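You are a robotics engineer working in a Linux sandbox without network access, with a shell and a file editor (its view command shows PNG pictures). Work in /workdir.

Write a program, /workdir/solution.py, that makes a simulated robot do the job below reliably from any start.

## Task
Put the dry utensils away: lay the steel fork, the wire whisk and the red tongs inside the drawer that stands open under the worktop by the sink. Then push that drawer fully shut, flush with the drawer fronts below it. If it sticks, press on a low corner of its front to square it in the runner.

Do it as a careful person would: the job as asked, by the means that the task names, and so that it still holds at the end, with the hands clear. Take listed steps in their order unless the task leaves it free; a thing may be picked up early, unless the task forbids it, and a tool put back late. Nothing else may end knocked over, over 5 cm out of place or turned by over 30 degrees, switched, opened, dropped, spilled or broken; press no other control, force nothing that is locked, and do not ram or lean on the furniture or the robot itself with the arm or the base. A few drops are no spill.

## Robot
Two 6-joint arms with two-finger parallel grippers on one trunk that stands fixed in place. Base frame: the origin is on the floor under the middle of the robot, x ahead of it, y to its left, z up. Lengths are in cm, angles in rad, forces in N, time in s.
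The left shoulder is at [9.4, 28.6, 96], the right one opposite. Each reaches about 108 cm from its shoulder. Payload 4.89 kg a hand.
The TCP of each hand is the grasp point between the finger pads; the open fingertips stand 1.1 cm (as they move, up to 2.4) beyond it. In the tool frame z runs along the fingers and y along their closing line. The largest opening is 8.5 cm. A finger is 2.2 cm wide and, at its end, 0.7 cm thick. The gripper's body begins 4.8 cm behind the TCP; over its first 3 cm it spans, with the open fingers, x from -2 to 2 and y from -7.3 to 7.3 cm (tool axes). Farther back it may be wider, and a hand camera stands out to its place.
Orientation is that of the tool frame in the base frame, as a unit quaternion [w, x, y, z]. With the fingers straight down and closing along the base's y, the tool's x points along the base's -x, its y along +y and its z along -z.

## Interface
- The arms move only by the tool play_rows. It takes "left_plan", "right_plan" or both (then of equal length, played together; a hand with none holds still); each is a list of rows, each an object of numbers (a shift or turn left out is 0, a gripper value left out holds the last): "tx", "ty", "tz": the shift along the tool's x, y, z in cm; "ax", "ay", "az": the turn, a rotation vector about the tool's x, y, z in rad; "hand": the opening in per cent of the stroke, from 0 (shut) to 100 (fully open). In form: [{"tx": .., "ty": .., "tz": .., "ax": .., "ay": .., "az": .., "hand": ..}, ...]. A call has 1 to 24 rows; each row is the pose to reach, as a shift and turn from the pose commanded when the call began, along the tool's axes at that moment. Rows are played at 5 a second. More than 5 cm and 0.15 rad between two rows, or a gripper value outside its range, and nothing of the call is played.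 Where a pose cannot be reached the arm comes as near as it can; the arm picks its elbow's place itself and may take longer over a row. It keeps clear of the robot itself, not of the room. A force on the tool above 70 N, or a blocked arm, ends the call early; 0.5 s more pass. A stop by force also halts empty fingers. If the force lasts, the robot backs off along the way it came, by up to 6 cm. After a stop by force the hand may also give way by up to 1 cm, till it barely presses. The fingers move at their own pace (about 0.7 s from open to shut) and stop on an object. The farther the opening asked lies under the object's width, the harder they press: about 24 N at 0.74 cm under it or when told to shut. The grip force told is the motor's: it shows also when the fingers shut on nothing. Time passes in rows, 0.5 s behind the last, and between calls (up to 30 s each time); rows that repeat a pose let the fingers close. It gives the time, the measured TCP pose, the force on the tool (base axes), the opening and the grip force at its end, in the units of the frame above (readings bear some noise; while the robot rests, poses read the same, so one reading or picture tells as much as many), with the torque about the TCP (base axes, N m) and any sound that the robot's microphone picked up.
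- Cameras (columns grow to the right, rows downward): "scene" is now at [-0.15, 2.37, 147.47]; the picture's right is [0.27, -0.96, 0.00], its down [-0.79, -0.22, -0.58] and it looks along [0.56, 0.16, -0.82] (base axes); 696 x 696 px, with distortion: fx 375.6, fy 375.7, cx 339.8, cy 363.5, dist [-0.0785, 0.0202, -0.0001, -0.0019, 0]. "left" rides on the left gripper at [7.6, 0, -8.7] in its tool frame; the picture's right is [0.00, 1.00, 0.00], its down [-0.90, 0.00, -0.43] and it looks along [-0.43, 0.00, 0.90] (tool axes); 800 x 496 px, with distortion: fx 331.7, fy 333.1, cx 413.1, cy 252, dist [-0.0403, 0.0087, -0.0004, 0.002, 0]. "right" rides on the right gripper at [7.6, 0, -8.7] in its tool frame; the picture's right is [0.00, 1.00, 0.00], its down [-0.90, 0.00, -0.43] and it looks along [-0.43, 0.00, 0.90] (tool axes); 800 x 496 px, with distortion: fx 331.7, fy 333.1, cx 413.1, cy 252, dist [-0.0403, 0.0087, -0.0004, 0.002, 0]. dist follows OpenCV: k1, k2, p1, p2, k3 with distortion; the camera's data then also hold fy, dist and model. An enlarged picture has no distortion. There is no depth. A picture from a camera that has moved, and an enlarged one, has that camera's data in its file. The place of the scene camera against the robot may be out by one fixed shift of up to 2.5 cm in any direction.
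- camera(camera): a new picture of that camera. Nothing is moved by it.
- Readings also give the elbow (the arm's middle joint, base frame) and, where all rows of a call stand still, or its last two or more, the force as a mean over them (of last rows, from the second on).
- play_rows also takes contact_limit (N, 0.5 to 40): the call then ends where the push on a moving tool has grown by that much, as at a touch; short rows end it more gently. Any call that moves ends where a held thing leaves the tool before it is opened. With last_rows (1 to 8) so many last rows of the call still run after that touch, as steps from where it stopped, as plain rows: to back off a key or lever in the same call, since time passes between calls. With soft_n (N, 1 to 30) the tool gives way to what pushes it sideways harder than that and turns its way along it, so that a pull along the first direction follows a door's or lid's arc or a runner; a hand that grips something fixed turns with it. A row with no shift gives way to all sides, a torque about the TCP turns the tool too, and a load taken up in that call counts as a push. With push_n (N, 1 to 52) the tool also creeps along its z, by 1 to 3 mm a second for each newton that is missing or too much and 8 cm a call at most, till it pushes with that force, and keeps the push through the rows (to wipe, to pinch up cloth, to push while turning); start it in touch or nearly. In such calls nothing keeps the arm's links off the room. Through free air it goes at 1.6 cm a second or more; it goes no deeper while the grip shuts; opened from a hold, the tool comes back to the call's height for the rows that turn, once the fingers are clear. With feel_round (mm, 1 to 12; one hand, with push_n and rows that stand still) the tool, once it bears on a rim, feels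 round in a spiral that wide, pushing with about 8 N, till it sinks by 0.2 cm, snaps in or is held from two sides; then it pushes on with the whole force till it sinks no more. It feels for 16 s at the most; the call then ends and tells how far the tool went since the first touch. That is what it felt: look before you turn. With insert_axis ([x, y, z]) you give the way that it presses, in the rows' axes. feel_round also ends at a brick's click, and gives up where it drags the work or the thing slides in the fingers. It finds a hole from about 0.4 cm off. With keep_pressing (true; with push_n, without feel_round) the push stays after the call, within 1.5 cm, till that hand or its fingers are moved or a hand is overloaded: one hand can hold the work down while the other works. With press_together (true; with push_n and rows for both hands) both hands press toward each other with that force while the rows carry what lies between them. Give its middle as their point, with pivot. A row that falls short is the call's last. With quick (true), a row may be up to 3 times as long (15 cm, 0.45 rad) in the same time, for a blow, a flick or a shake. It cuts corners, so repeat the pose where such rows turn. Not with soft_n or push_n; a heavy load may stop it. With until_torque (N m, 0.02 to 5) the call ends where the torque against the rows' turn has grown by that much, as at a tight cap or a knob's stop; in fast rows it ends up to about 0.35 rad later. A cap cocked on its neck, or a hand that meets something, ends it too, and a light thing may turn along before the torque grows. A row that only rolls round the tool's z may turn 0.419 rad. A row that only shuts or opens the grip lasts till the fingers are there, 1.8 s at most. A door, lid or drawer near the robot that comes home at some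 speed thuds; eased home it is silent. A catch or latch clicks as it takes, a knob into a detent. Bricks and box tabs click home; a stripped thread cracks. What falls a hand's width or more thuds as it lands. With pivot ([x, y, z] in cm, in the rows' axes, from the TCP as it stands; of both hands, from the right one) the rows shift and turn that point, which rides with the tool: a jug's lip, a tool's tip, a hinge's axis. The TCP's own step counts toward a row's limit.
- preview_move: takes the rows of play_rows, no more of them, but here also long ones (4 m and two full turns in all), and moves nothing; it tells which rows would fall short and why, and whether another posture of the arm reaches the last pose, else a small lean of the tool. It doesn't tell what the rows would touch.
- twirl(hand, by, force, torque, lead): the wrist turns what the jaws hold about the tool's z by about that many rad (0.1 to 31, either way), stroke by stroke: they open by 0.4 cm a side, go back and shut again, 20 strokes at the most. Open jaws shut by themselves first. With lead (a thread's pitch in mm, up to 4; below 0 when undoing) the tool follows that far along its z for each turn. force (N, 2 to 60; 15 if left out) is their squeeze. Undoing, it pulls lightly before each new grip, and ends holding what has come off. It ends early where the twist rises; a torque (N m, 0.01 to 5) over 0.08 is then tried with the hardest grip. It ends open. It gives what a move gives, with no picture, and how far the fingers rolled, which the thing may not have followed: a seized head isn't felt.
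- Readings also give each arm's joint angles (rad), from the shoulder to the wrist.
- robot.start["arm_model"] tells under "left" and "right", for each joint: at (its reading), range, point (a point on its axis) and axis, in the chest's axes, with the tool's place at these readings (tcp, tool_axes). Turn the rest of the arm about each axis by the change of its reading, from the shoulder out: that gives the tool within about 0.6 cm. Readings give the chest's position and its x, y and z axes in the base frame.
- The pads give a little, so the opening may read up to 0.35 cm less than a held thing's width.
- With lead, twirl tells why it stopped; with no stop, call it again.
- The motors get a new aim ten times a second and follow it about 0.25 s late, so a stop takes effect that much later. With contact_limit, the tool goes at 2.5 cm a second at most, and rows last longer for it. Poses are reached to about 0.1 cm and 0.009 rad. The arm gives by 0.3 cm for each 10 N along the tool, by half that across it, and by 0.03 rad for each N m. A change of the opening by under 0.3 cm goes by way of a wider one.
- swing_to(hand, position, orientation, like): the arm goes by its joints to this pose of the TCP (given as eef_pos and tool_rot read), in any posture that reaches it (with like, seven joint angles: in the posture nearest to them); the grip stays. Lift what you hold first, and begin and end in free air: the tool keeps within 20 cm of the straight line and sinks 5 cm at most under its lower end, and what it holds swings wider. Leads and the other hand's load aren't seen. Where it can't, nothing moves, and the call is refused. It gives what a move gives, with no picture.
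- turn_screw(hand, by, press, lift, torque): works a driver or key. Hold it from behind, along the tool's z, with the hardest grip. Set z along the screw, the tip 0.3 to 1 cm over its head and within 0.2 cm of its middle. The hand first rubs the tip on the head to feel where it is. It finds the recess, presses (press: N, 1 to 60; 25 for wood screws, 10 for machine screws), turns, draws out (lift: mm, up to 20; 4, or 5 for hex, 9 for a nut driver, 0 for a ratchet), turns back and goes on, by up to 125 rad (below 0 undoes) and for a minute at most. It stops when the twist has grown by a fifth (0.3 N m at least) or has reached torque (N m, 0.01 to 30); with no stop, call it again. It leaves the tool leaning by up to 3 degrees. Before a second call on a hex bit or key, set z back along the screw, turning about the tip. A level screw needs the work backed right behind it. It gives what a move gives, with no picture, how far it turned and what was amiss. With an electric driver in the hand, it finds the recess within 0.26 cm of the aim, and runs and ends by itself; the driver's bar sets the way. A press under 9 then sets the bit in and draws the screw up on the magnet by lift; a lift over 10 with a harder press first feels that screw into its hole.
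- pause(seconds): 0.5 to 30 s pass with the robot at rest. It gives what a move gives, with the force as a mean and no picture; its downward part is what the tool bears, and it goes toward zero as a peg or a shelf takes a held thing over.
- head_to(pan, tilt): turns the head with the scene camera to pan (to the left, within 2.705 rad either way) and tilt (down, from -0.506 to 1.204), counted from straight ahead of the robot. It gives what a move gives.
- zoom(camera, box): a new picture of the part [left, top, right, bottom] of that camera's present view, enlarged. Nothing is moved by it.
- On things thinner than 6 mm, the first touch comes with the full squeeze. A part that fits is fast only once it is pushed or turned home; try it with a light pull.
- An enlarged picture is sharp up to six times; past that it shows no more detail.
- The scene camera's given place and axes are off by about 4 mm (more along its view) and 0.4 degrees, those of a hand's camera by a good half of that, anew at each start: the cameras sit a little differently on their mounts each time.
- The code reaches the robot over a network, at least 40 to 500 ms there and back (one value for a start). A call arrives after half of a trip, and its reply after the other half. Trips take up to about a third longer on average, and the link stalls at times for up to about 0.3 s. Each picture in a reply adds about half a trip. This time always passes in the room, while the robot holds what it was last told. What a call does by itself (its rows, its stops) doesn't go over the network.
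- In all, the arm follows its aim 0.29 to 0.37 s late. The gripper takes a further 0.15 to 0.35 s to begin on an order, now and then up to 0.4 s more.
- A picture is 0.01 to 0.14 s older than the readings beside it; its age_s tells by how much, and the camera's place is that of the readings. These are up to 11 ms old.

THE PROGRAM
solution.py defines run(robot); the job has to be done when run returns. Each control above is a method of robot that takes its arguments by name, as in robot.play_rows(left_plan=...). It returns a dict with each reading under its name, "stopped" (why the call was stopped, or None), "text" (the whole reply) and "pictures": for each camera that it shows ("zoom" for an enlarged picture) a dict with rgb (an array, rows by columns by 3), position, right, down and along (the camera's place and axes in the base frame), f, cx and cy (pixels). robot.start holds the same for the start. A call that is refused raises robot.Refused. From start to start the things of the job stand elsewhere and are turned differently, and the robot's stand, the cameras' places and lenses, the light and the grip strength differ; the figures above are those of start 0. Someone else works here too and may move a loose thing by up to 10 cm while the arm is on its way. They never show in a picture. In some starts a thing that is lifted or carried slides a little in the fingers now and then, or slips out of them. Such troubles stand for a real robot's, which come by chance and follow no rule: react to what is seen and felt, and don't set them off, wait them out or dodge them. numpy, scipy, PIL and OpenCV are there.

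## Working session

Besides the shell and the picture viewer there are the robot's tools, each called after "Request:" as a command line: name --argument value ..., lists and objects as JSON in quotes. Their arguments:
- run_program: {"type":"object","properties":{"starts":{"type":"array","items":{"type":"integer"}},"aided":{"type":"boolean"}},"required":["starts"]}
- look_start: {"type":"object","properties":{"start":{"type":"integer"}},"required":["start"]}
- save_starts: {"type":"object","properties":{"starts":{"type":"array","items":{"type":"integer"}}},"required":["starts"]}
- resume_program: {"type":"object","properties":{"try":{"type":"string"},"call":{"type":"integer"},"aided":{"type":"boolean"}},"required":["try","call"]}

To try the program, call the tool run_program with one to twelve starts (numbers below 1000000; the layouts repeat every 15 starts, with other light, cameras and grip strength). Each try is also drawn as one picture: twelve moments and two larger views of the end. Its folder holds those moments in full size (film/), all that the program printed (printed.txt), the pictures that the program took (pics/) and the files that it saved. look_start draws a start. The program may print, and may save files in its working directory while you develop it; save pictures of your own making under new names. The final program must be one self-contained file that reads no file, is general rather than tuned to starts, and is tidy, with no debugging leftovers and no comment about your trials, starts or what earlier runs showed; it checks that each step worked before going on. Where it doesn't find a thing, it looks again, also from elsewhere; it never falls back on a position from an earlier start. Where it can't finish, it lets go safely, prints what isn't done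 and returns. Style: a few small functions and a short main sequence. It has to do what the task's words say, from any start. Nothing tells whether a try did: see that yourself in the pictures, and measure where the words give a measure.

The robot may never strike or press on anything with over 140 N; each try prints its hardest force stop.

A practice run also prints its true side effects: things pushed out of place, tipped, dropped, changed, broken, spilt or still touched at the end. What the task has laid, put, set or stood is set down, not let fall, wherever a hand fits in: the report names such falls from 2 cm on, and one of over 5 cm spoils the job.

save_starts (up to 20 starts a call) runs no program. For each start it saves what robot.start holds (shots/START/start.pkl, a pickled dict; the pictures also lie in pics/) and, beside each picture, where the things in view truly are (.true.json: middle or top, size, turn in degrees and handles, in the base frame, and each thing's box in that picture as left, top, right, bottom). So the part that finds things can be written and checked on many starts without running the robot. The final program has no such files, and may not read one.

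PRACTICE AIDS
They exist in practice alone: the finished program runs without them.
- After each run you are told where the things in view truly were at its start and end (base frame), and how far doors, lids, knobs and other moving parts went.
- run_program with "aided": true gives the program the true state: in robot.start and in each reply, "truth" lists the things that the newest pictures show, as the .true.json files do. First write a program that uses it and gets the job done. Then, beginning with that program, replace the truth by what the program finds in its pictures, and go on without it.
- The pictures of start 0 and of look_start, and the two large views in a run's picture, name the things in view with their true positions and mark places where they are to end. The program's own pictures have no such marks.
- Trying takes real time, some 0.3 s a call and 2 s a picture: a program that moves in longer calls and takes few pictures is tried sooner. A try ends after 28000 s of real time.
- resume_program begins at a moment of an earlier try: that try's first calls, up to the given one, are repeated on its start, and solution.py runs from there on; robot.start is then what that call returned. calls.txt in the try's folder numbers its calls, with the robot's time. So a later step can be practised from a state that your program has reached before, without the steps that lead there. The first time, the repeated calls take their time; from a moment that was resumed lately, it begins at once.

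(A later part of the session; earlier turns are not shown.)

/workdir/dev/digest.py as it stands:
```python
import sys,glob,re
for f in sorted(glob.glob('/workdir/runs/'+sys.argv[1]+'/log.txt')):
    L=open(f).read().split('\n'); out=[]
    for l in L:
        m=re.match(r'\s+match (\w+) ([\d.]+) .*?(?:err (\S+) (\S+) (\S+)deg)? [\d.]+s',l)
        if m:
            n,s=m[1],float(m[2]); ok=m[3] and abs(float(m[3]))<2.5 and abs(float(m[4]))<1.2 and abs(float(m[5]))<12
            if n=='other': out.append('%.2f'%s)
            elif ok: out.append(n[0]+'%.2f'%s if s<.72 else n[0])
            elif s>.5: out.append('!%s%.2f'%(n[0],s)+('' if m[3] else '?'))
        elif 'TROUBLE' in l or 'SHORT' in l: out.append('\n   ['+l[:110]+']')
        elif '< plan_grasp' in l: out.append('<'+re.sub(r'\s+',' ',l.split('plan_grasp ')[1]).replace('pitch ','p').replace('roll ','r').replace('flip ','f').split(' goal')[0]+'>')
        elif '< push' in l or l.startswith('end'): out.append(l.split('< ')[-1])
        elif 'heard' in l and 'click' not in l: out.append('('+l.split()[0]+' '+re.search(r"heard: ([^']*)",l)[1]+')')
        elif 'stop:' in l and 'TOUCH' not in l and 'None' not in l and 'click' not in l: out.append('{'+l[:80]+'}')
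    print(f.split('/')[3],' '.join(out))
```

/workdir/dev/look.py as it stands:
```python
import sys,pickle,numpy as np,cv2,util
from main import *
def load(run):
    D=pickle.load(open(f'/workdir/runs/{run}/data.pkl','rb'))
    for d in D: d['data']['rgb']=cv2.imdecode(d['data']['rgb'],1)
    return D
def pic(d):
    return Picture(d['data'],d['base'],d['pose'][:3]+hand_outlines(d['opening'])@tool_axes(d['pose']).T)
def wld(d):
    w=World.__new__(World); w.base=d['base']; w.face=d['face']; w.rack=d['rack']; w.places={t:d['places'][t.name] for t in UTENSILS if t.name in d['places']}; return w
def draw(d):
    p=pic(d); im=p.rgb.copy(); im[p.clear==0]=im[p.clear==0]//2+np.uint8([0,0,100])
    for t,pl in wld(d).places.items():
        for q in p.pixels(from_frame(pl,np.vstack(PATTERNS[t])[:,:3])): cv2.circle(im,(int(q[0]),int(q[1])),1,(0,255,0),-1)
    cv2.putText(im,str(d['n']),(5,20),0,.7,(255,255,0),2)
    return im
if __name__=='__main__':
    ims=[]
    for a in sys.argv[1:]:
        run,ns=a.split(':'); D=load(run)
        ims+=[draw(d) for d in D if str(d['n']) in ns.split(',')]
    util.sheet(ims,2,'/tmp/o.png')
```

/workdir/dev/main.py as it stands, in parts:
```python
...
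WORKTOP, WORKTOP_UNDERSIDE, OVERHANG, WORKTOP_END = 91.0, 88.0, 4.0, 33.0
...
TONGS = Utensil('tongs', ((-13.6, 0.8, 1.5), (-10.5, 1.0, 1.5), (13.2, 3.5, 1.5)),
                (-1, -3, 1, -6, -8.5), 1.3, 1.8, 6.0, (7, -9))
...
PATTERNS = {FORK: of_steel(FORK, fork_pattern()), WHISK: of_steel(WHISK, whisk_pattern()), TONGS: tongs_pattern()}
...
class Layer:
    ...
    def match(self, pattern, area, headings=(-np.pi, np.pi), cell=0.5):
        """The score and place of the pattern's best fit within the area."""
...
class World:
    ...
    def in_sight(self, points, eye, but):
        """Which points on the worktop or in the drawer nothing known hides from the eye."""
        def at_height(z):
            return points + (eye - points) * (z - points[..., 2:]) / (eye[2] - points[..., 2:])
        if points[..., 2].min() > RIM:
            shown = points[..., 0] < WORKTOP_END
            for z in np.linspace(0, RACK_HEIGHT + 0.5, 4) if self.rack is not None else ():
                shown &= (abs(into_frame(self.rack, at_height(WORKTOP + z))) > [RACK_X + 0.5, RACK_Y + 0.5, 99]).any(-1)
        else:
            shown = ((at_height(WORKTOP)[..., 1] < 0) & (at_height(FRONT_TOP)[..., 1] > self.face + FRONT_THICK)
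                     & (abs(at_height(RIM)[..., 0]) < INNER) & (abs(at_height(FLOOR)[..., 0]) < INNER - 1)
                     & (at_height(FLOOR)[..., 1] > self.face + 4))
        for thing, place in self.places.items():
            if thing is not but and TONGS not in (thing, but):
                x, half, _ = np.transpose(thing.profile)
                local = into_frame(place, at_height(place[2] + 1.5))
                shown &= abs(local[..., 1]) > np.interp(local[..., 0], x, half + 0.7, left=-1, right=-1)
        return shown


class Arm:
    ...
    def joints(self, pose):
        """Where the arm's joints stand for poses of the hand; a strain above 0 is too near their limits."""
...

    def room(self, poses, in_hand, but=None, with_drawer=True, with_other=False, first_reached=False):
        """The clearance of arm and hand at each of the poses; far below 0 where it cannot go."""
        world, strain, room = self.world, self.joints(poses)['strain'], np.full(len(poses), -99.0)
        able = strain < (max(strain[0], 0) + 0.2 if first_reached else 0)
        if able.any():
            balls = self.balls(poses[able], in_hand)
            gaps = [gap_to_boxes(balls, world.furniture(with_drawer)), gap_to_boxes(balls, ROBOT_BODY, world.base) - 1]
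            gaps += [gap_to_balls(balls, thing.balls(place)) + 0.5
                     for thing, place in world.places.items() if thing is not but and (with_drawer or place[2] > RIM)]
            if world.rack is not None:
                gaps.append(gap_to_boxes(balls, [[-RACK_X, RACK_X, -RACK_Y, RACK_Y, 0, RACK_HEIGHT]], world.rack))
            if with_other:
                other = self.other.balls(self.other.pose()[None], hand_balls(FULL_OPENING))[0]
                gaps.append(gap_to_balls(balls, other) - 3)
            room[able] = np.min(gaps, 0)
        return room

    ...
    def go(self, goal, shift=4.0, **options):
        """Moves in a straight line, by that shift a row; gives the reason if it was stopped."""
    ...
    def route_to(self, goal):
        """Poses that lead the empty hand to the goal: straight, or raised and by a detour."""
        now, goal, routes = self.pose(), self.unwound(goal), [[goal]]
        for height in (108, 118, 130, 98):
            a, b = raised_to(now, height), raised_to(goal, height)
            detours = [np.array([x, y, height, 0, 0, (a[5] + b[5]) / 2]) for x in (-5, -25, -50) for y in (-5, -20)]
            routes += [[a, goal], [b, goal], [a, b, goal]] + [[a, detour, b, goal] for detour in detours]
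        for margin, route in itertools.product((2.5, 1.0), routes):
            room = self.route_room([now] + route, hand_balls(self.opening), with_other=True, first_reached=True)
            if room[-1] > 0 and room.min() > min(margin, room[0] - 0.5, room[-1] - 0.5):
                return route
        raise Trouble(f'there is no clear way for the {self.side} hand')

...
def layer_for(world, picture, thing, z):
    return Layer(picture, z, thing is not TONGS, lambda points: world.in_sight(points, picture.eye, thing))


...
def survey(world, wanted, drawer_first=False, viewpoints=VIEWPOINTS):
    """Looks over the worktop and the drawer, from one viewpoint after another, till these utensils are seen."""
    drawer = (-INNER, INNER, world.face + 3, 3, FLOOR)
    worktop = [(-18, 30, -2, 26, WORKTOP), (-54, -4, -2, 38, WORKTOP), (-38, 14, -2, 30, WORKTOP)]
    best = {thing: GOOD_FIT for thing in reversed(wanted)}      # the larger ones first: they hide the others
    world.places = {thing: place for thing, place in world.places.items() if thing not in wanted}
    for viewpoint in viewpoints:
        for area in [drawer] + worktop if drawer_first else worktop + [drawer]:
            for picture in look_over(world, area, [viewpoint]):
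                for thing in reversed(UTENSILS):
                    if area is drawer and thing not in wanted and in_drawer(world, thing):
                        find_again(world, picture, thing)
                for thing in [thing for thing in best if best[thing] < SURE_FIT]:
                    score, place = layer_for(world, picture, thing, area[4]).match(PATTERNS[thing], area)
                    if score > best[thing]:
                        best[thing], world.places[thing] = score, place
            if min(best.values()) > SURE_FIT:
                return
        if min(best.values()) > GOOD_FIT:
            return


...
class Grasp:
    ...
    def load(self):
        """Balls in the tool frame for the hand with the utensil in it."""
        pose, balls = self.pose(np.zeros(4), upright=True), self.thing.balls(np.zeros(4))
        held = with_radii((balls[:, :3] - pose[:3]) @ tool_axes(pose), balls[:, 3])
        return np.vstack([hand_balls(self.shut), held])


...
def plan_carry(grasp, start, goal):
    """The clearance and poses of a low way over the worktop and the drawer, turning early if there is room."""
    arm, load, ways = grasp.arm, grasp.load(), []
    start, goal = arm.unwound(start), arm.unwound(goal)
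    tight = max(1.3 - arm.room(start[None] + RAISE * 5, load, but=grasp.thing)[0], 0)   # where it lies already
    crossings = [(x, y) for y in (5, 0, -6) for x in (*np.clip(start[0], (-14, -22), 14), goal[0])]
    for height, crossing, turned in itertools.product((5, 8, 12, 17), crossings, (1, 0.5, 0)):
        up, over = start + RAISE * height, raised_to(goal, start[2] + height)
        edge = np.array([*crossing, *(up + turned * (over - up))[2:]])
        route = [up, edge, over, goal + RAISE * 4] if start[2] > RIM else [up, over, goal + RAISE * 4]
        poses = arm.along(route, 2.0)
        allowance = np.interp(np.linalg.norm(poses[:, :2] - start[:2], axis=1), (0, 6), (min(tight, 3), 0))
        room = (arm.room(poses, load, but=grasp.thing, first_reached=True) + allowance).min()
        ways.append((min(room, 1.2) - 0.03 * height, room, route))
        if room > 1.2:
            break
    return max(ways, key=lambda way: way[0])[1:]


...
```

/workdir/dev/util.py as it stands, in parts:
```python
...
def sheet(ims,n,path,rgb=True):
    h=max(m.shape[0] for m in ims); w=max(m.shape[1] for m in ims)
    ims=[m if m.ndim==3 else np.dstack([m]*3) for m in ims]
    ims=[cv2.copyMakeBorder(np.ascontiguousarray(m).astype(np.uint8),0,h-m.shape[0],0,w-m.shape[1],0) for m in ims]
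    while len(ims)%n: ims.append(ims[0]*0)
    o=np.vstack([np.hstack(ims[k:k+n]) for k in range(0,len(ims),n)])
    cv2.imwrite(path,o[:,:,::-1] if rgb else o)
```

```bash
cd /workdir; cp dev/main.py solution.py; cd dev; python3 digest.py '022*'
```

```text
022_start135 0.79 0.97 0.98 w t f <left at -1.3 f0 p0 r0 o3.2> f f f {23 t=44   stop: row 4 (left hand): the held thing left the tool [] [array([-27.3} 
   [23 < lay TROUBLE the left hand was held up: stopped in row 4 (left hand): the held thing left the tool; the co] f <left at -1.3 f3 p0 r0 o2.0> f f f f <left at -4.0 f3 p0 r0 o5.2> w w w {62 t=127   stop: row 8 (left hand): the held thing left the tool [] [array([ 8.6} 
   [62 < lay TROUBLE the left hand was held up: stopped in row 8 (left hand): the held thing left the tool; the co] f w <right at -4.0 f3 p0 r0 o5.2> w w w w <left at -1.0 f0 p0 r0 o7.0> t t t t push -0.02 end 130 285.4
022_start137 0.76 0.91 0.92 w t f <left at -1.3 f0 p0 r0 o3.2> f f 
   [22 < take TROUBLE the fork is not seen where it lay] f <left at -1.3 f0 p0 r0 o3.2> f f f f <right at -4.0 f3 p0 r18 o5.2> w w w w <left at 1.0 f3 p25 r0 o7.4> t t t t push -0.01 end 108 216.2
022_start142 0.83 0.95 0.98 w f0.57 t f <right at -1.3 f0 p0 r0 o3.2> f f f0.50 
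   [23 < take TROUBLE the fork is not seen where it lay] f f <right at -3.8 f0 p0 r0 o2.1> f f f f <right at -4.0 f3 p0 r0 o5.2> w w w w <right at -1.0 f3 p0 r0 o7.0> t t t t push 0.02 end 107 227.2
022_start145 0.76 0.90 0.93 t0.69 w t f <left at -1.3 f3 p0 r0 o3.2> f f f f <right at -4.0 f3 p0 r-12 o5.2> w w w0.70 w <left at -1.0 f0 p-12 r0 o7.0> t t t t push -0.01 end 91 189.2
022_start147 0.94 0.89 0.99 w t f <right at -1.3 f0 p0 r0 o3.2> f f <left at -1.3 f0 p0 r0 o3.2> f f f f <right at -4.0 f3 p0 r0 o5.2> w w w w <right at -1.0 f3 p0 r0 o7.0> t t t t push -0.02 end 102 209.7
022_start148 0.86 0.91 0.97 w t f0.69 f0.61 <left at -1.3 f3 p12 r0 o3.2> f f f {29 t=50   stop: row 3 (left hand): the held thing left the tool [] [array([-25.5} 
   [29 < lay TROUBLE the left hand was held up: stopped in row 3 (left hand): the held thing left the tool; the co] f <left at -1.3 f0 p25 r0 o3.2> f f f 
   [48 SHORT left hand out of reach, approached as far as the arm can: row 6 (row 6: joint 3 at its end (1 is at t] 
   [53 < lay TROUBLE the left hand was held up: it fell short] f <right at 0.7 f3 p-12 r0 o1.9> f f f 
   [74 SHORT right hand out of reach, approached as far as the arm can: row 5 (row 5: joint 3 at its end (1 is at ] 
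   [79 < lay TROUBLE the right hand was held up: it fell short] f0.66 f0.70 !f0.56 <right at -1.3 f3 p-12 r0 o3.2> f f f f <right at -4.0 f3 p0 r-12 o5.2> w w w0.71 
   [122 < lay TROUBLE the whisk slipped out] w <right at -4.0 f3 p12 r0 o5.2> w w0.70 w w <right at -1.0 f3 p0 r0 o7.0> t t t t push -0.01 end 182 364.5
022_start149 0.64 0.92 0.92 w0.67 t f w0.53 <left at -1.3 f0 p0 r0 o3.2> f f0.60 <left at -1.3 f0 p0 r0 o3.2> f <left at -1.3 f0 p0 r0 o3.2> f f f f <right at -4.0 f0 p-12 r25 o5.2> w0.65 w0.62 w0.67 w <right at -1.0 f0 p0 r6 o7.0> t t t t push -0.00 end 108 220.6
022_start150 0.79 0.93 0.98 w t f <left at -1.3 f0 p0 r0 o3.2> f f f f <left at -4.0 f3 p0 r0 o5.2> w w w w <left at -1.0 f0 p0 r0 o7.0> t t t t push 0.01 end 87 207.1
022_start154 0.86 0.91 0.95 w t f <left at -1.3 f0 p0 r0 o3.2> f f f {24 t=44   stop: row 7 (left hand): the held thing left the tool [] [array([-25.2} 
   [24 < lay TROUBLE the left hand was held up: stopped in row 7 (left hand): the held thing left the tool; the co] f <left at -1.3 f0 p0 r0 o3.2> f f f f <left at -4.0 f3 p0 r0 o5.2> w w w w <left at -1.0 f3 p0 r0 o7.0> t t t t push 0.01 end 106 231.8
022_start157 0.76 0.97 0.93 w f0.56 t f <right at -1.3 f0 p0 r0 o3.2> f f f f <right at -4.0 f3 p0 r0 o5.2> w w w w <right at -1.0 f3 p0 r0 o7.0> t t t t push -0.01 end 90 185.1
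022_start159 0.81 0.86 0.97 w t f <left at -1.3 f0 p0 r0 o3.2> f f f f <left at -4.0 f0 p-12 r0 o5.2> w0.56 w0.54 w <right at -4.0 f0 p0 r12 o4.0> w w w w <left at -1.0 f3 p12 r0 o7.0> t t t t push -0.01 end 100 218.5
022_start164 0.84 0.79 0.98 w !f0.52 t f <left at -1.3 f3 p0 r0 o3.2> f f f f <right at -4.0 f0 p-12 r25 o5.2> w0.63 w <right at -4.0 f0 p-12 r25 o5.2> w w0.67 !w0.66 
   [54 < take TROUBLE the whisk has moved between the fingers] w <right at -4.0 f3 p-12 r25 o4.0> w w w w <right at -1.0 f3 p0 r6 o7.0> t t t t push -0.01 end 117 231.7
```

```bash
cd /workdir/dev; export OMP_NUM_THREADS=1; grep -v -E "zoom|survey|clear_hands|> " ../runs/022_start148/log.txt | sed -n '18,90p' | cut -c1-260; sed -n '46,54p' ../runs/022_start148/calls.txt
```

```text
22 t=40 camera left eye [-35.8  25.2 105.6]
    match fork 0.80 [-26.7  26.5  91. ] -173 true [-26.6  26.8  92.1] err 0.1 0.3 -1deg 0.2s
24 t=44   stop: row 11 (left hand): TOUCH [] [array([-25.7,  26.5,  93.5,   0. ,  -0.2,   0.1])]
26 t=46 camera left eye [-34.9  25.5 100.7]
    match fork 0.85 [-26.5  26.5  91. ] -172 true [-26.6  26.8  92.1] err -0.1 0.3 0deg 0.2s
27 < take [0.86, 8.52]
29 t=50   stop: row 3 (left hand): the held thing left the tool [] [array([-25.5,  24.3, 101.6,   0. ,  -0.2,   0.2])]
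29 < lay TROUBLE the left hand was held up: stopped in row 3 (left hand): the held thing left the tool; the commanded pose is now the measured one
    match fork 0.31 [-15.7  16.2  91. ] -171 true [-22.9  26.   92.1] err -8.4 8.9 16deg 0.4s
    match fork 0.78 [-22.   25.9  91. ] 171 true [-22.9  26.   92.1] err -0.9 -0.0 -2deg 0.6s
37 < plan_grasp left at -1.3 flip 0 pitch 25 roll 0 o3.2 goal [-14.  -12.   76.8 135. ]
39 t=74 camera left eye [-23.9  26.4 116.6]
    match fork 0.89 [-23.   26.6  91. ] 172 true [-22.9  26.   92.1] err 0.2 -0.5 -1deg 0.2s
42 t=77 camera left eye [-21.4  26.4 109.4]
    match fork 0.90 [-23.2  26.6  91. ] 172 true [-22.9  26.   92.1] err 0.3 -0.5 -1deg 0.1s
44 t=82   stop: row 10 (left hand): TOUCH [] [array([-22.7,  26.5,  93.6,  -0.1,  -0.4,   3. ])]
46 t=82 camera left eye [-19.5  26.2 104.8]
    match fork 0.86 [-22.5  26.4  91. ] 172 true [-22.9  26.   92.1] err -0.3 -0.5 -1deg 0.1s
47 < take [0.76, 8.52]
48 SHORT left hand out of reach, approached as far as the arm can: row 6 (row 6: joint 3 at its end (1 is at the shoulder); short by 2.5 cm and 0.0 rad)
51 t=92   stop: row 9 (left hand): TOUCH [] [array([-22.7,  26.7,  93.9,  -0.1,  -0.4,   3. ])]
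53 < lay TROUBLE the left hand was held up: it fell short
    match fork 0.30 [-15.7  16.2  91. ] -171 true [-22.8  26.7  92.1] err -8.6 9.4 17deg 0.4s
    match fork 0.77 [-22.   26.5  91. ] 170 true [-22.8  26.7  92.1] err -0.9 0.1 -2deg 0.7s
62 < plan_grasp right at 0.7 flip 3 pitch -12 roll 0 o1.9 goal [-14.  -12.   76.8 135. ]
65 t=126 camera right eye [-25.1  27.2 116.6]
    match fork 0.92 [-23.3  26.9  91. ] 171 true [-22.8  26.7  92.1] err 0.5 -0.1 -0deg 0.3s
68 t=130 camera right eye [-28.2  27.8 108.7]
    match fork 0.95 [-23.3  26.9  91. ] 170 true [-22.8  26.7  92.1] err 0.5 -0.1 -1deg 0.3s
70 t=134   stop: row 10 (right hand): TOUCH [] [array([-23.7,  27. ,  93.6,   0. ,   0.2,  -0.2])]
72 t=135 camera right eye [-29.3  28.  103.7]
    match fork 0.90 [-23.2  26.9  91. ] 171 true [-22.8  26.7  92.1] err 0.4 -0.1 -0deg 0.2s
73 < take [8.51, 0.72]
74 SHORT right hand out of reach, approached as far as the arm can: row 5 (row 5: joint 3 at its end (1 is at the shoulder); short by 1.3 cm and 0.0 rad)
77 t=144   stop: row 8 (right hand): TOUCH [] [array([-23.8,  27. ,  93.7,   0. ,   0.2,  -0.2])]
79 < lay TROUBLE the right hand was held up: it fell short
    match fork 0.35 [-12.   14.5  91. ] 17 true [-23.6  27.   92.1] err -13.5 10.5 -153deg 0.5s
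    match fork 0.66 [-24.3  26.5  91. ] 169 true [-23.6  27.   92.1] err 0.6 0.6 -2deg 0.7s
    match fork 0.70 [-23.8  26.4  91. ] 168 true [-23.6  27.   92.1] err 0.1 0.7 -3deg 0.6s
    match fork 0.56 [-23.3  -2.7  76.8] 80 true [-23.6  27.   92.1] err -5.1 29.3 -90deg 0.4s
90 < plan_grasp right at -1.3 flip 3 pitch -12 roll 0 o3.2 goal [-14.  -12.   76.8 135. ]
92 t=175 camera right eye [-25.   27.  116.3]
    match fork 0.98 [-24.3  27.2  91. ] 171 true [-23.6  27.   92.1] err 0.7 -0.1 0deg 0.3s
95 t=179 camera right eye [-27.2  27.8 108.6]
    match fork 0.83 [-24.3  27.2  91. ] 170 true [-23.6  27.   92.1] err 0.7 -0.1 -1deg 0.3s
97 t=183   stop: row 11 (right hand): TOUCH [] [array([-22.8,  27. ,  93.5,   0. ,   0.2,  -0.2])]
99 t=184 camera right eye [-28.2  27.9 103.7]
    match fork 0.79 [-24.4  27.2  91. ] 171 true [-23.6  27.   92.1] err 0.8 -0.0 0deg 0.2s
100 < take [8.51, 0.79]
105 t=204   stop: row 10 (right hand): TOUCH [] [array([-12.9, -13.2,  79.6,   0.2,   0.1,  -0.8])]
109 < lay 
110 t=211 camera right eye [-17.   -9.1 108.6]
    match fork 0.87 [-13.5 -12.1  76.8] 137 true [-13.4 -12.6  77.8] err 0.5 -0.3 1deg 0.2s
110 < plan_grasp right at -4.0 flip 3 pitch 0 roll -12 o5.2 goal [  8.  -14.   76.8 180. ]
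112 t=216 camera right eye [  5.9   9.2 114.8]
    match whisk 0.78 [ 9.2 14.1 91. ] 177 true [ 9.5 13.8 93.7] err 0.4 -0.3 -0deg 0.4s
115 t=219 camera right eye [  5.3  11.3 107.2]
    match whisk 0.76 [ 9.3 14.  91. ] 179 true [ 9.5 13.8 93.7] err 0.3 -0.2 1deg 0.4s
117 t=224   stop: row 11 (right hand): TOUCH [] [array([13.3, 13.7, 93.7,  0.2, -0. , -0. ])]
119 t=225 camera right eye [  5.5  12.1 102.2]
    match whisk 0.71 [ 9.9 13.8 91. ] 173 true [ 9.5 13.8 93.7] err -0.4 -0.1 -5deg 0.3s
120 < take [8.51, 1.98]
122 < lay TROUBLE the whisk slipped out
    match whisk 0.87 [10.8  5.5 91. ] -177 true [ 9.8  4.8 93.1] err -1.0 -0.7 3deg 1.1s
127 < plan_grasp right at -4.0 flip 3 pitch 12 roll 0 o5.2 goal [  8.  -14.   76.8 180. ]
129 t=244 camera right eye [  2.6   5.1 113.3]
    match whisk 0.80 [10.3  5.6 91. ] -177 true [ 9.8  4.8 93.1] err -0.5 -0.8 3deg 0.4s
132 t=248 camera right eye [  3.8   5.4 105.6]
    match whisk 0.70 [10.3  5.6 91. ] -176 true [ 9.8  4.8 93.1] err -0.5 -0.8 4deg 0.3s
134 t=252   stop: row 10 (right hand): TOUCH [] [array([14.1,  5.8, 93.2,  0. , -0.2,  0.1])]
136 t=253 camera right eye [  4.8   5.5 100.5]
    match whisk 0.74 [10.3  5.6 91. ] -176 true [ 9.8  4.8 93.1] err -0.5 -0.8 4deg 0.3s
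137 < take [8.51, 2.04]
46 82.6 s camera
47 84.4 s play_rows
48 86.7 s play_rows
49 87.8 s play_rows
50 89.4 s play_rows
51 91.9 s play_rows
52 92.9 s play_rows
53 94.4 s play_rows
54 95.8 s play_rows
```

```bash
cd /workdir/dev; export OMP_NUM_THREADS=1; python3 - <<'E'
s=open('main.py').read()
def rep(a,b):
    global s
    assert s.count(a)==1,(s.count(a),a)
    s=s.replace(a,b)
rep('''with_other=False, first_reached=False):
        """The clearance of arm and hand at each of the poses; far below 0 where it cannot go."""
        world, strain, room = self.world, self.joints(poses)['strain'], np.full(len(poses), -99.0)
        able = strain < (max(strain[0], 0) + 0.2 if first_reached else 0)
''','''with_other=False, coming_from=None):
        """The clearance of arm and hand at each of the poses; far below 0 where it cannot go."""
        bearable = 0 if coming_from is None else max(self.joints(coming_from)['strain'], 0) + 0.2
        world, able, room = self.world, self.joints(poses)['strain'] < bearable, np.full(len(poses), -99.0)
''')
rep("with_other=True, first_reached=True)","with_other=True, coming_from=now)")
rep("but=grasp.thing, first_reached=True)","but=grasp.thing, coming_from=start)")
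open('main.py','w').write(s)
E
head -12 ../runs/022_start149/log.txt | cut -c1-150; grep -h -m1 "match other" ../runs/0{18,19,20,21,22}*/log.txt | awk '{print $3}' | sort -n | head -8 | xargs; ls ../runs/022_start149/pics | head -5; python3 look.py 022_start149:53,56,60 022_start159:43,46 022_start164:54; grep -n "whisk" ../runs/022_start149/log.txt ../runs/022_start159/log.txt | cut -c1-160; grep -E "camera" ../runs/022_start149/log.txt | tail -9 | cut -c1-30|xargs;  grep -E "camera" ../runs/022_start159/log.txt | cut -c1-10|xargs
```

```text
0 > find_drawer
3 t=3 camera scene eye [  1.9   0.4 149.9]
3 > fit_drawer
    match other 0.64 [ 71.4 -30.4  84.4] -44  0.3s
3 < fit_drawer True
6 t=7 zoom right eye [ -8.6 -26.  138.3]
6 > fit_drawer
    match other 0.92 [ -2.8 -28.3  84.4] -1  0.5s
6 < fit_drawer True
6 < find_drawer base [-69.2 -53.4   0.   45. ] face -25.8 true [-68.8 -53.6   0.   45. ]
8 t=10 zoom right eye [ -5.5  -8.4 120.2]
    match other 0.92 [  8.1  36.7 103.2] 0  0.1s
0.64 0.70 0.70 0.71 0.74 0.74 0.75 0.76
000_left.json
000_left.png
000_right.json
000_right.png
000_scene.json
../runs/022_start149/log.txt:16:    match whisk 0.67 [ 9.4  9.5 91. ] 3 true [ 9.3 10.2 93.7] err 0.1 -0.7 5deg 0.8s
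../runs/022_start149/log.txt:20:    match whisk 0.41 [-49.7  22.2  91. ] -80 true [ 9.3 10.2 93.7] err -59.3 9.9 -78deg 1.0s
../runs/022_start149/log.txt:23:    match whisk 0.53 [ 7.8 10.  91. ] -3 true [ 9.3 10.2 93.7] err -1.5 -0.3 -1deg 1.0s
../runs/022_start149/log.txt:25:    match whisk 0.22 [-23.2  -8.6  76.8] 72 true [ 9.3 10.2 93.7] err -31.8 -19.9 74deg 0.8s
../runs/022_start149/log.txt:53:48 > plan_grasp whisk
../runs/022_start149/log.txt:56:    match whisk 0.65 [ 9.   9.7 91. ] 0 true [ 9.3 10.2 93.7] err -0.3 -0.5 2deg 0.3s
../runs/022_start149/log.txt:58:    match whisk 0.62 [ 8.9  9.8 91. ] 1 true [ 9.3 10.2 93.7] err -0.4 -0.5 3deg 0.2s
../runs/022_start149/log.txt:62:    match whisk 0.67 [ 8.3  9.8 91. ] -4 true [ 9.3 10.2 93.7] err -1.0 -0.5 -2deg 0.3s
../runs/022_start149/log.txt:69:    match whisk 0.82 [  8.8 -14.   76.8] 1 true [  8.7 -13.2  79.2] err 0.2 -0.8 4deg 0.3s
../runs/022_start159/log.txt:16:    match whisk 0.94 [ 6.4  3.8 91. ] -6 true [ 6.7  4.2 93.7] err -0.2 -0.5 4deg 0.8s
../runs/022_start159/log.txt:38:33 > plan_grasp whisk
../runs/022_start159/log.txt:41:    match whisk 0.56 [ 6.6  4.4 91. ] -9 true [ 6.7  4.2 93.7] err -0.1 0.2 1deg 0.4s
../runs/022_start159/log.txt:43:    match whisk 0.54 [ 6.8  4.2 91. ] -9 true [ 6.7  4.2 93.7] err 0.0 -0.0 1deg 0.4s
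../runs/022_start159/log.txt:48:    match whisk 0.85 [ 6.5  4.2 91. ] -9 true [ 6.7  4.2 93.7] err -0.2 -0.1 1deg 0.6s
../runs/022_start159/log.txt:50:42 > plan_grasp whisk
../runs/022_start159/log.txt:53:    match whisk 0.73 [ 6.6  4.  91. ] -10 true [ 6.7  4.2 93.7] err -0.1 -0.3 0deg 0.4s
../runs/022_start159/log.txt:55:    match whisk 0.86 [ 6.6  3.8 91. ] -10 true [ 6.7  4.2 93.7] err -0.1 -0.4 0deg 0.2s
../runs/022_start159/log.txt:59:    match whisk 0.92 [ 6.4  3.8 91. ] -10 true [ 6.7  4.2 93.7] err -0.2 -0.5 -0deg 0.2s
../runs/022_start159/log.txt:65:    match whisk 0.79 [  7.9 -14.5  76.8] -1 true [  8.  -14.2  79.4] err -0.0 -0.3 -0deg 0.3s
48 t=85 camera left eye [-20.3 51 t=96 camera right eye [ -5. 54 t=99 camera right eye [ -5. 60 t=106 camera right eye [ -4 72 t=130 camera right eye [ -5 74 t=138 camera right eye [-32 77 t=141 camera right eye [-33 81 t=146 camera right eye [-33 93 t=179 camera right eye [ 14
3 t=3 came 15 t=28 ca 18 t=32 ca 22 t=38 ca 33 t=63 ca 35 t=72 ca 38 t=76 ca 45 t=94 ca 48 t=98 ca 52 t=104 c 63 t=127 c 66 t=135 c 69 t=138 c 73 t=144 c 84 t=171 c
```

```bash
cd /workdir/dev; export OMP_NUM_THREADS=1; python3 look.py 022_start149:10,51,54 022_start159:35,38 022_start164:54
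```

```text
(no output)
```

View /tmp/o.png

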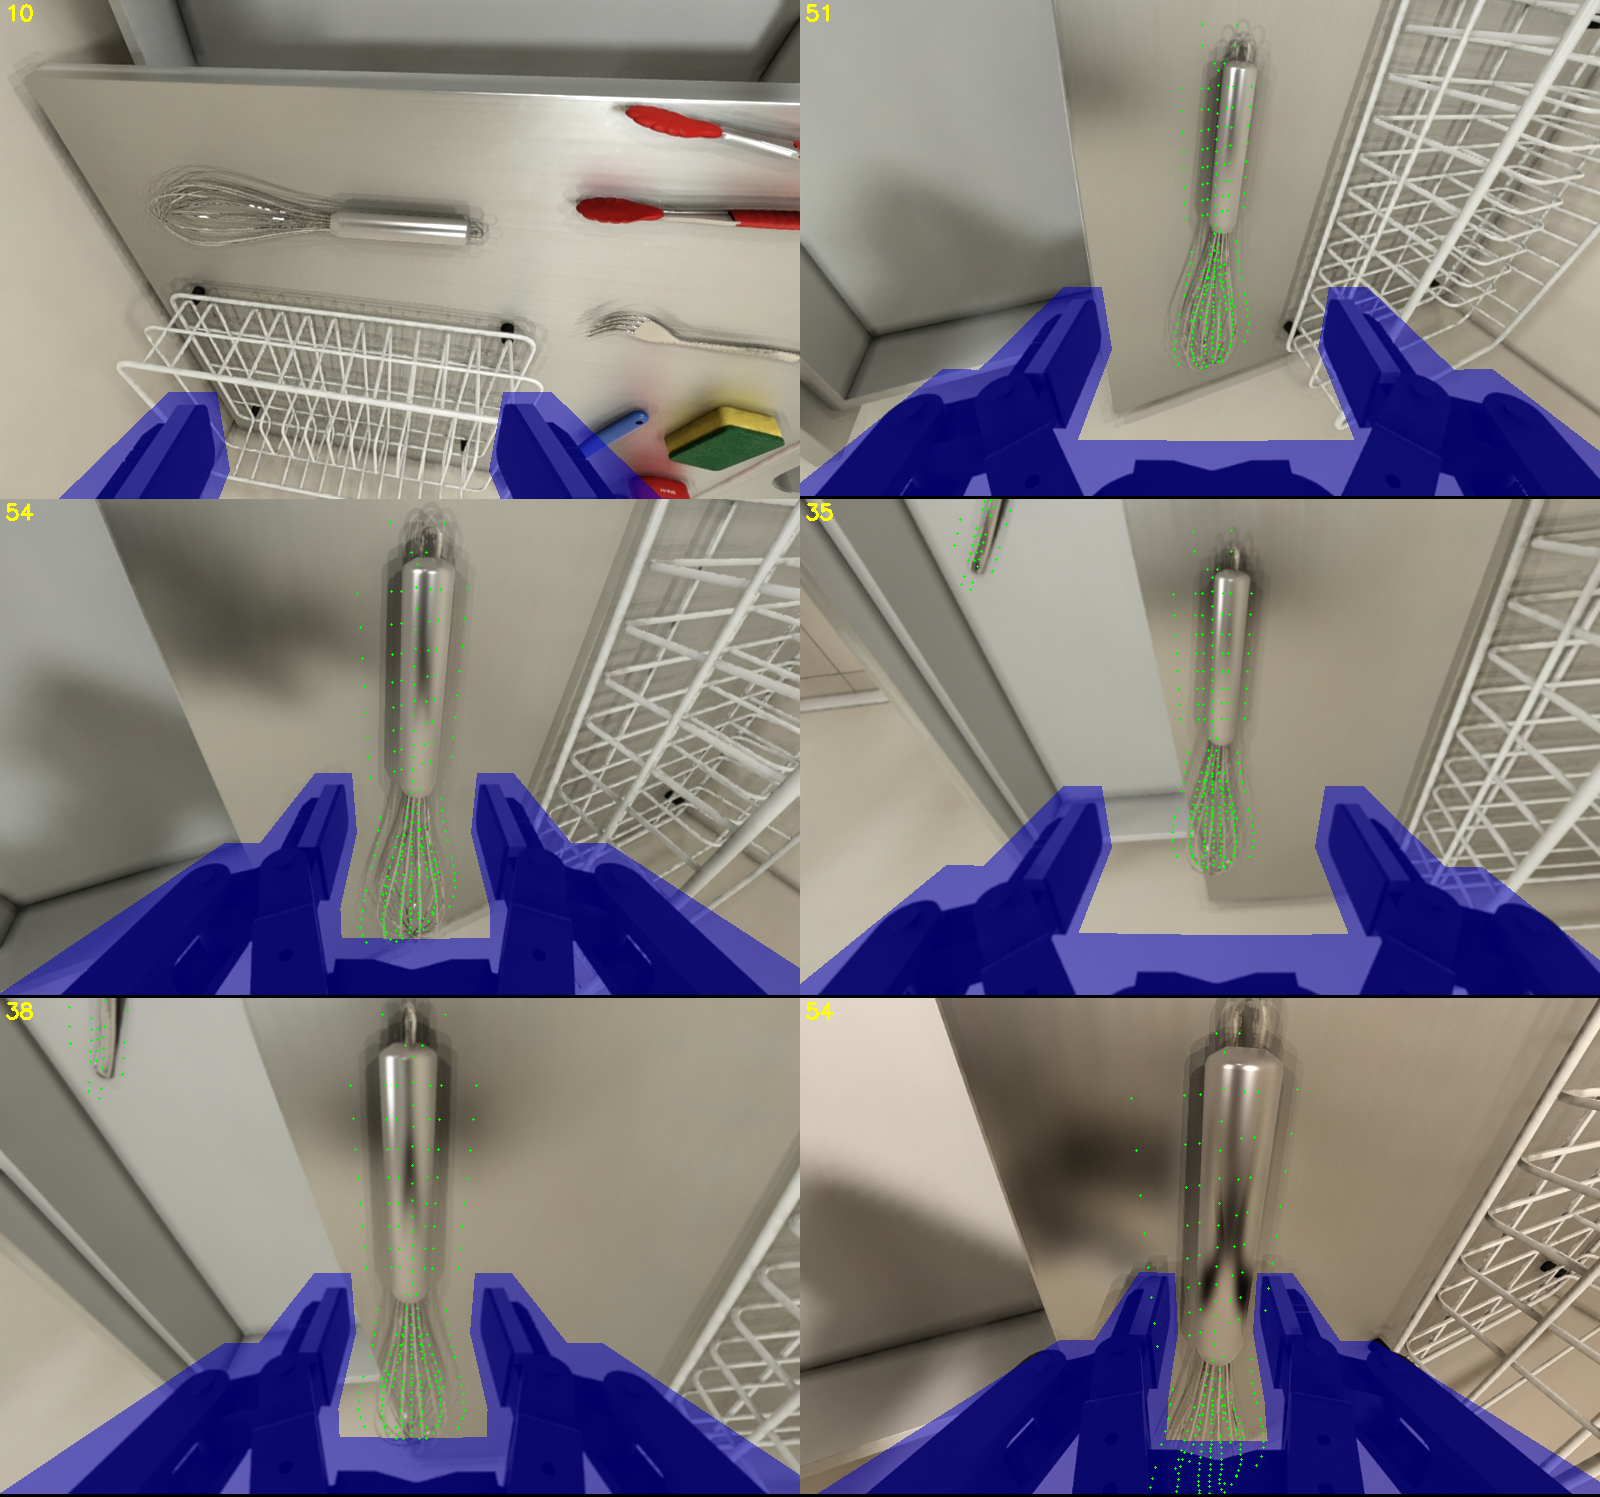

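```bash
cd /workdir/dev; export OMP_NUM_THREADS=1 OPENBLAS_NUM_THREADS=1; ls ../runs | grep -E "^01[4-7]" | xargs; timeout 570 python3 ev3.py main '022*' '020*' '016*' | grep -v piled | cut -c1-250; cat > t21.py <<'E'
import pickle,numpy as np,sys
np.set_printoptions(suppress=True,linewidth=200,precision=2)
R=pickle.load(open('R3_%s.pkl'%sys.argv[1],'rb'))
for th in ('fork','whisk','tongs'):
    for z in (91,76.8):
        q=[r for r in R if r['th']==th and r['z']==z]
        t=sorted([r for r in q if r['ts']],key=lambda r:r['ts']); b=sorted([r for r in q if r['bad']],key=lambda r:-r['bad'])
        print(th,z,'true',len(t),' '.join('%s:%d %.2f'%(r['run'][:3]+r['run'][-3:],r['n'],r['ts']) for r in t[:5]),'| bad',len(b),' '.join('%s:%d %.2f %s'%(r['run'][:3]+r['run'][-3:],r['n'],r['bad'],(r['q'][[0,1,3]]*[1,1,57.3]).round().astype(int)) for r in b[:4]))
E
python3 t21.py main
```

```text
014_start31 014_start32 014_start36 014_start37 014_start43 014_start44 015_start32 015_start35 015_start38 015_start39 015_start40 015_start41 015_start42 015_start43 015_start46 015_start52 016_start41 016_start42 016_start52 017_start60 017_start63 017_start67 017_start71
fork true 48 [0.41 0.51 0.74 0.89] bad 94 [0.41 0.54 0.62]
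  worst 020105:93 0.62 [-21   1  -2] 020108:99 0.60 [-24  -3  82] 022135:71 0.59 [-23   1 175] 020108:153 0.58 [-24  -3  82] 022164:58 0.57 [-14   0 172] 020107:113 0.57 [-23  -3  82]
whisk true 60 [0.67 0.74 0.81 0.88] bad 92 [0.42 0.49 0.59]
  worst 020107:87 0.59 [-32  16 -13] 020107:111 0.57 [-32  16 -13] 020107:64 0.56 [-32  16 -13] 020115:13 0.51 [-47  22 -93] 020115:32 0.51 [-47  22 -93] 022164:13 0.51 [-47  23 -94]
tongs true 46 [0.91 0.94 0.98 1.02] bad 86 [0.13 0.31 0.45]
  worst 022148:84 0.45 [ -15   16 -140] 020108:101 0.38 [-19  14 154] 020108:91 0.35 [-18  14 153] 022148:58 0.34 [-19  16  26] 022148:127 0.34 [-19  15  -4] 022148:33 0.34 [-19  16  24]
fork 91 true 62 020107:85 0.20 020107:109 0.21 020107:62 0.27 020107:87 0.47 020107:64 0.52 | bad 78 020105:93 0.62 [-21   1  -2] 022135:71 0.59 [-23   1 175] 022164:58 0.57 [-14   0 172] 020108:103 0.53 [ -48   37 -112]
fork 76.8 true 8 020108:79 0.41 020108:153 0.41 020108:172 0.42 020108:163 0.42 020108:99 0.47 | bad 16 020108:99 0.60 [-24  -3  82] 020108:153 0.58 [-24  -3  82] 020107:113 0.57 [-23  -3  82] 020107:335 0.57 [-23  -3  82]
whisk 91 true 53 022149:10 0.67 022148:84 0.69 020108:91 0.71 020105:17 0.74 022164:43 0.76 | bad 80 020107:87 0.59 [-32  16 -13] 020107:111 0.57 [-32  16 -13] 020107:64 0.56 [-32  16 -13] 020115:13 0.51 [-47  22 -93]
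whisk 76.8 true 7 022135:74 0.74 020108:163 0.79 020108:153 0.84 020108:172 0.90 020107:335 0.92 | bad 12 020108:57 0.39 [  -8    2 -180] 020108:79 0.37 [ -9   3 177] 020108:40 0.37 [ -9   3 177] 020105:20 0.36 [   3    3 -170]
tongs 91 true 63 020114:50 0.89 022159:13 0.91 020107:95 0.92 020107:72 0.93 020114:28 0.93 | bad 72 022148:84 0.45 [ -15   16 -140] 020108:101 0.38 [-19  14 154] 020108:91 0.35 [-18  14 153] 022148:58 0.34 [-19  16  26]
tongs 76.8 true 5 020108:172 0.90 020108:163 1.02 020108:153 1.05 020107:335 1.05 020107:237 1.05 | bad 14 022135:74 0.06 [  -8   -3 -129] 022148:16 0.05 [ -26  -23 -180] 022148:90 0.05 [ -26  -23 -180] 022149:18 0.05 [ -9   2 165]
```

```bash
cd /workdir/dev; export OMP_NUM_THREADS=1; cat > t22.py <<'E'
import look,util,sys,pickle; from main import *
R=pickle.load(open('R3_main.pkl','rb')); ims=[]
for run,n in (('020_start105',93),('022_start135',71),('020_start108',99),('020_start107',87)):
    d=[d for d in look.load(run) if d['n']==n][0]; r=max([r for r in R if r['run']==run and r['n']==n and r['bad']],key=lambda r:r['bad'])
    d['places']={r['th']:r['q']}; ims.append(look.draw(d))
util.sheet(ims,2,'/tmp/o.png')
E
python3 t22.py
```

```text
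(no output)
```

View /tmp/o.png

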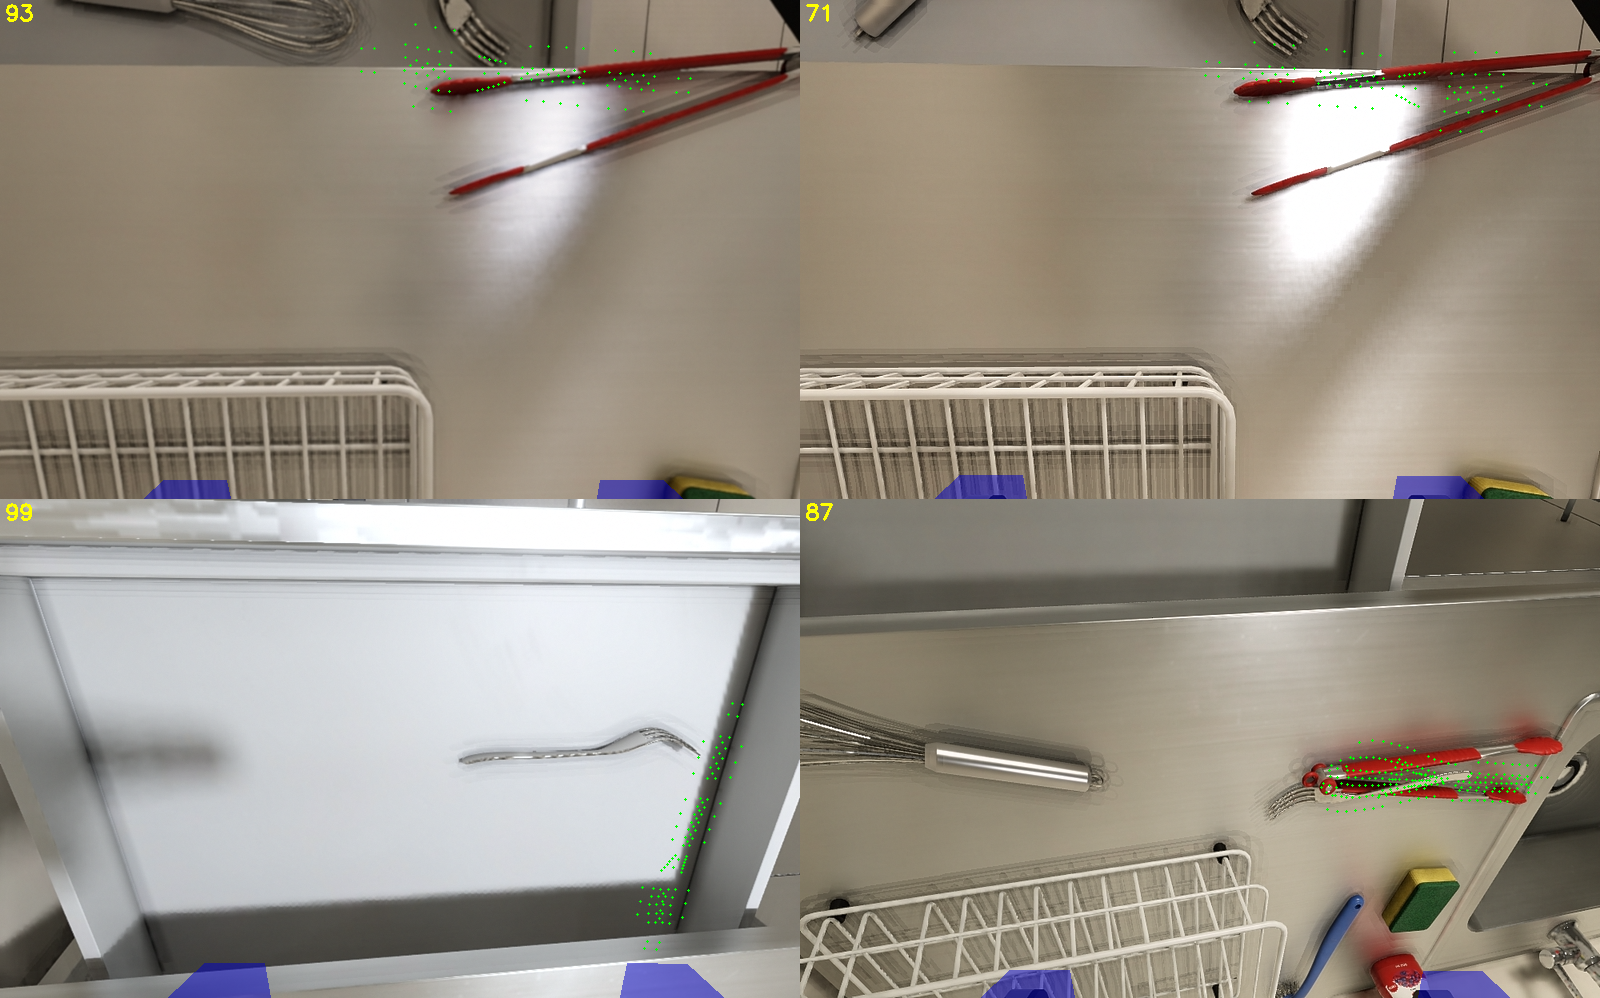

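```bash
cd /workdir/dev; export OMP_NUM_THREADS=1 OPENBLAS_NUM_THREADS=1; python3 - <<'E'
s=open('main.py').read()
def rep(a,b):
    global s
    assert s.count(a)==1,(s.count(a),a)
    s=s.replace(a,b)
rep('''            shown = points[..., 0] < WORKTOP_END
''','''            off_edge = abs(at_height(WORKTOP)[..., 1]) > 0.5       # the worktop's edge looks like a steel handle
            shown = (off_edge | (but is TONGS)) & (points[..., 0] < WORKTOP_END)
''')
rep('''                    score, place = layer_for(world, picture, thing, area[4]).match(PATTERNS[thing], area)
''','''                    score, place = layer_for(world, picture, thing, area[4]).match(PATTERNS[thing], area)
                    score -= 0.05 * (area is drawer)            # shadows along its walls look like handles
''')
open('main.py','w').write(s)
E
timeout 570 python3 ev3.py main '022*' '020*' >/dev/null; python3 t21.py main | cut -c1-260
```

```text
fork 91 true 62 020107:85 0.20 020107:109 0.21 020107:62 0.27 020107:87 0.46 020107:64 0.51 | bad 76 020108:103 0.53 [ -48   37 -112] 020108:149 0.53 [ -48   37 -111] 020115:10 0.52 [-18  19 163] 020105:93 0.52 [-21   1  -1]
fork 76.8 true 8 020108:79 0.41 020108:153 0.41 020108:172 0.42 020108:163 0.42 020108:99 0.47 | bad 16 020108:99 0.60 [-24  -3  82] 020108:153 0.58 [-24  -3  82] 020107:113 0.57 [-23  -3  82] 020107:335 0.57 [-23  -3  82]
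whisk 91 true 53 022149:10 0.67 022148:84 0.69 020108:91 0.71 022164:43 0.76 020105:17 0.76 | bad 80 020107:87 0.59 [-32  16 -13] 020107:111 0.57 [-32  16 -13] 020107:64 0.56 [-32  16 -13] 020115:13 0.51 [-47  22 -93]
whisk 76.8 true 7 022135:74 0.74 020108:163 0.79 020108:153 0.84 020108:172 0.90 020107:335 0.92 | bad 12 020108:57 0.39 [  -8    2 -180] 020108:79 0.37 [ -9   3 177] 020108:40 0.37 [ -9   3 177] 020105:20 0.36 [   3    3 -170]
tongs 91 true 63 020114:50 0.89 022159:13 0.91 020107:95 0.92 020107:72 0.93 020114:28 0.93 | bad 72 022148:84 0.45 [ -15   16 -140] 020108:101 0.38 [-19  14 154] 020108:91 0.35 [-18  14 153] 022148:58 0.34 [-19  16  26]
tongs 76.8 true 5 020108:172 0.90 020108:163 1.02 020108:153 1.05 020107:335 1.05 020107:237 1.05 | bad 14 022135:74 0.06 [  -8   -3 -129] 022148:16 0.05 [ -26  -23 -180] 022148:90 0.05 [ -26  -23 -180] 022149:18 0.05 [ -9   2 165]
```

```bash
cd /workdir/dev; export OMP_NUM_THREADS=1; ls ../runs/022_start149/pics | head -12 | xargs; cat > t23.py <<'E'
import glob,json,util; from main import *
import data
ims=[]
for run in ('022_start149','021_start122'):
    f=sorted(glob.glob(f'../runs/{run}/pics/*scene.png'))[1]; ims.append(cv2.imread(f)[...,::-1])
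util.sheet(ims,2,'/tmp/o.png')
E
python3 t23.py; cat ../runs/022_start149/pics/003_scene.json | head -c 900; sed -n 1,30p data.py
```

```text
000_left.json 000_left.png 000_right.json 000_right.png 000_scene.json 000_scene.png 003_scene.json 003_scene.png 006_zoom.json 006_zoom.png 009_zoom.json 009_zoom.png
{"position": [1.86, 0.41, 149.86], "right": [0.0394, -0.9992, 0.0], "down": [-0.6486, -0.0255, -0.7607], "along": [0.7602, 0.0299, -0.6491], "f": 384.6, "cx": 339.8, "cy": 363.5, "fy": 384.6, "dist": [-0.0785, 0.0202, -0.0001, -0.0019, 0], "model": "radial", "age_s": 0.021}import pickle,glob,cv2,numpy as np
def files(pat='00[67]_*'): return sorted(glob.glob(f'/workdir/runs/{pat}/data*.pkl'))
def load(f):
    p=pickle.load(open(f,'rb')); p['rgb']=cv2.imdecode(p['rgb'],1); return p
```

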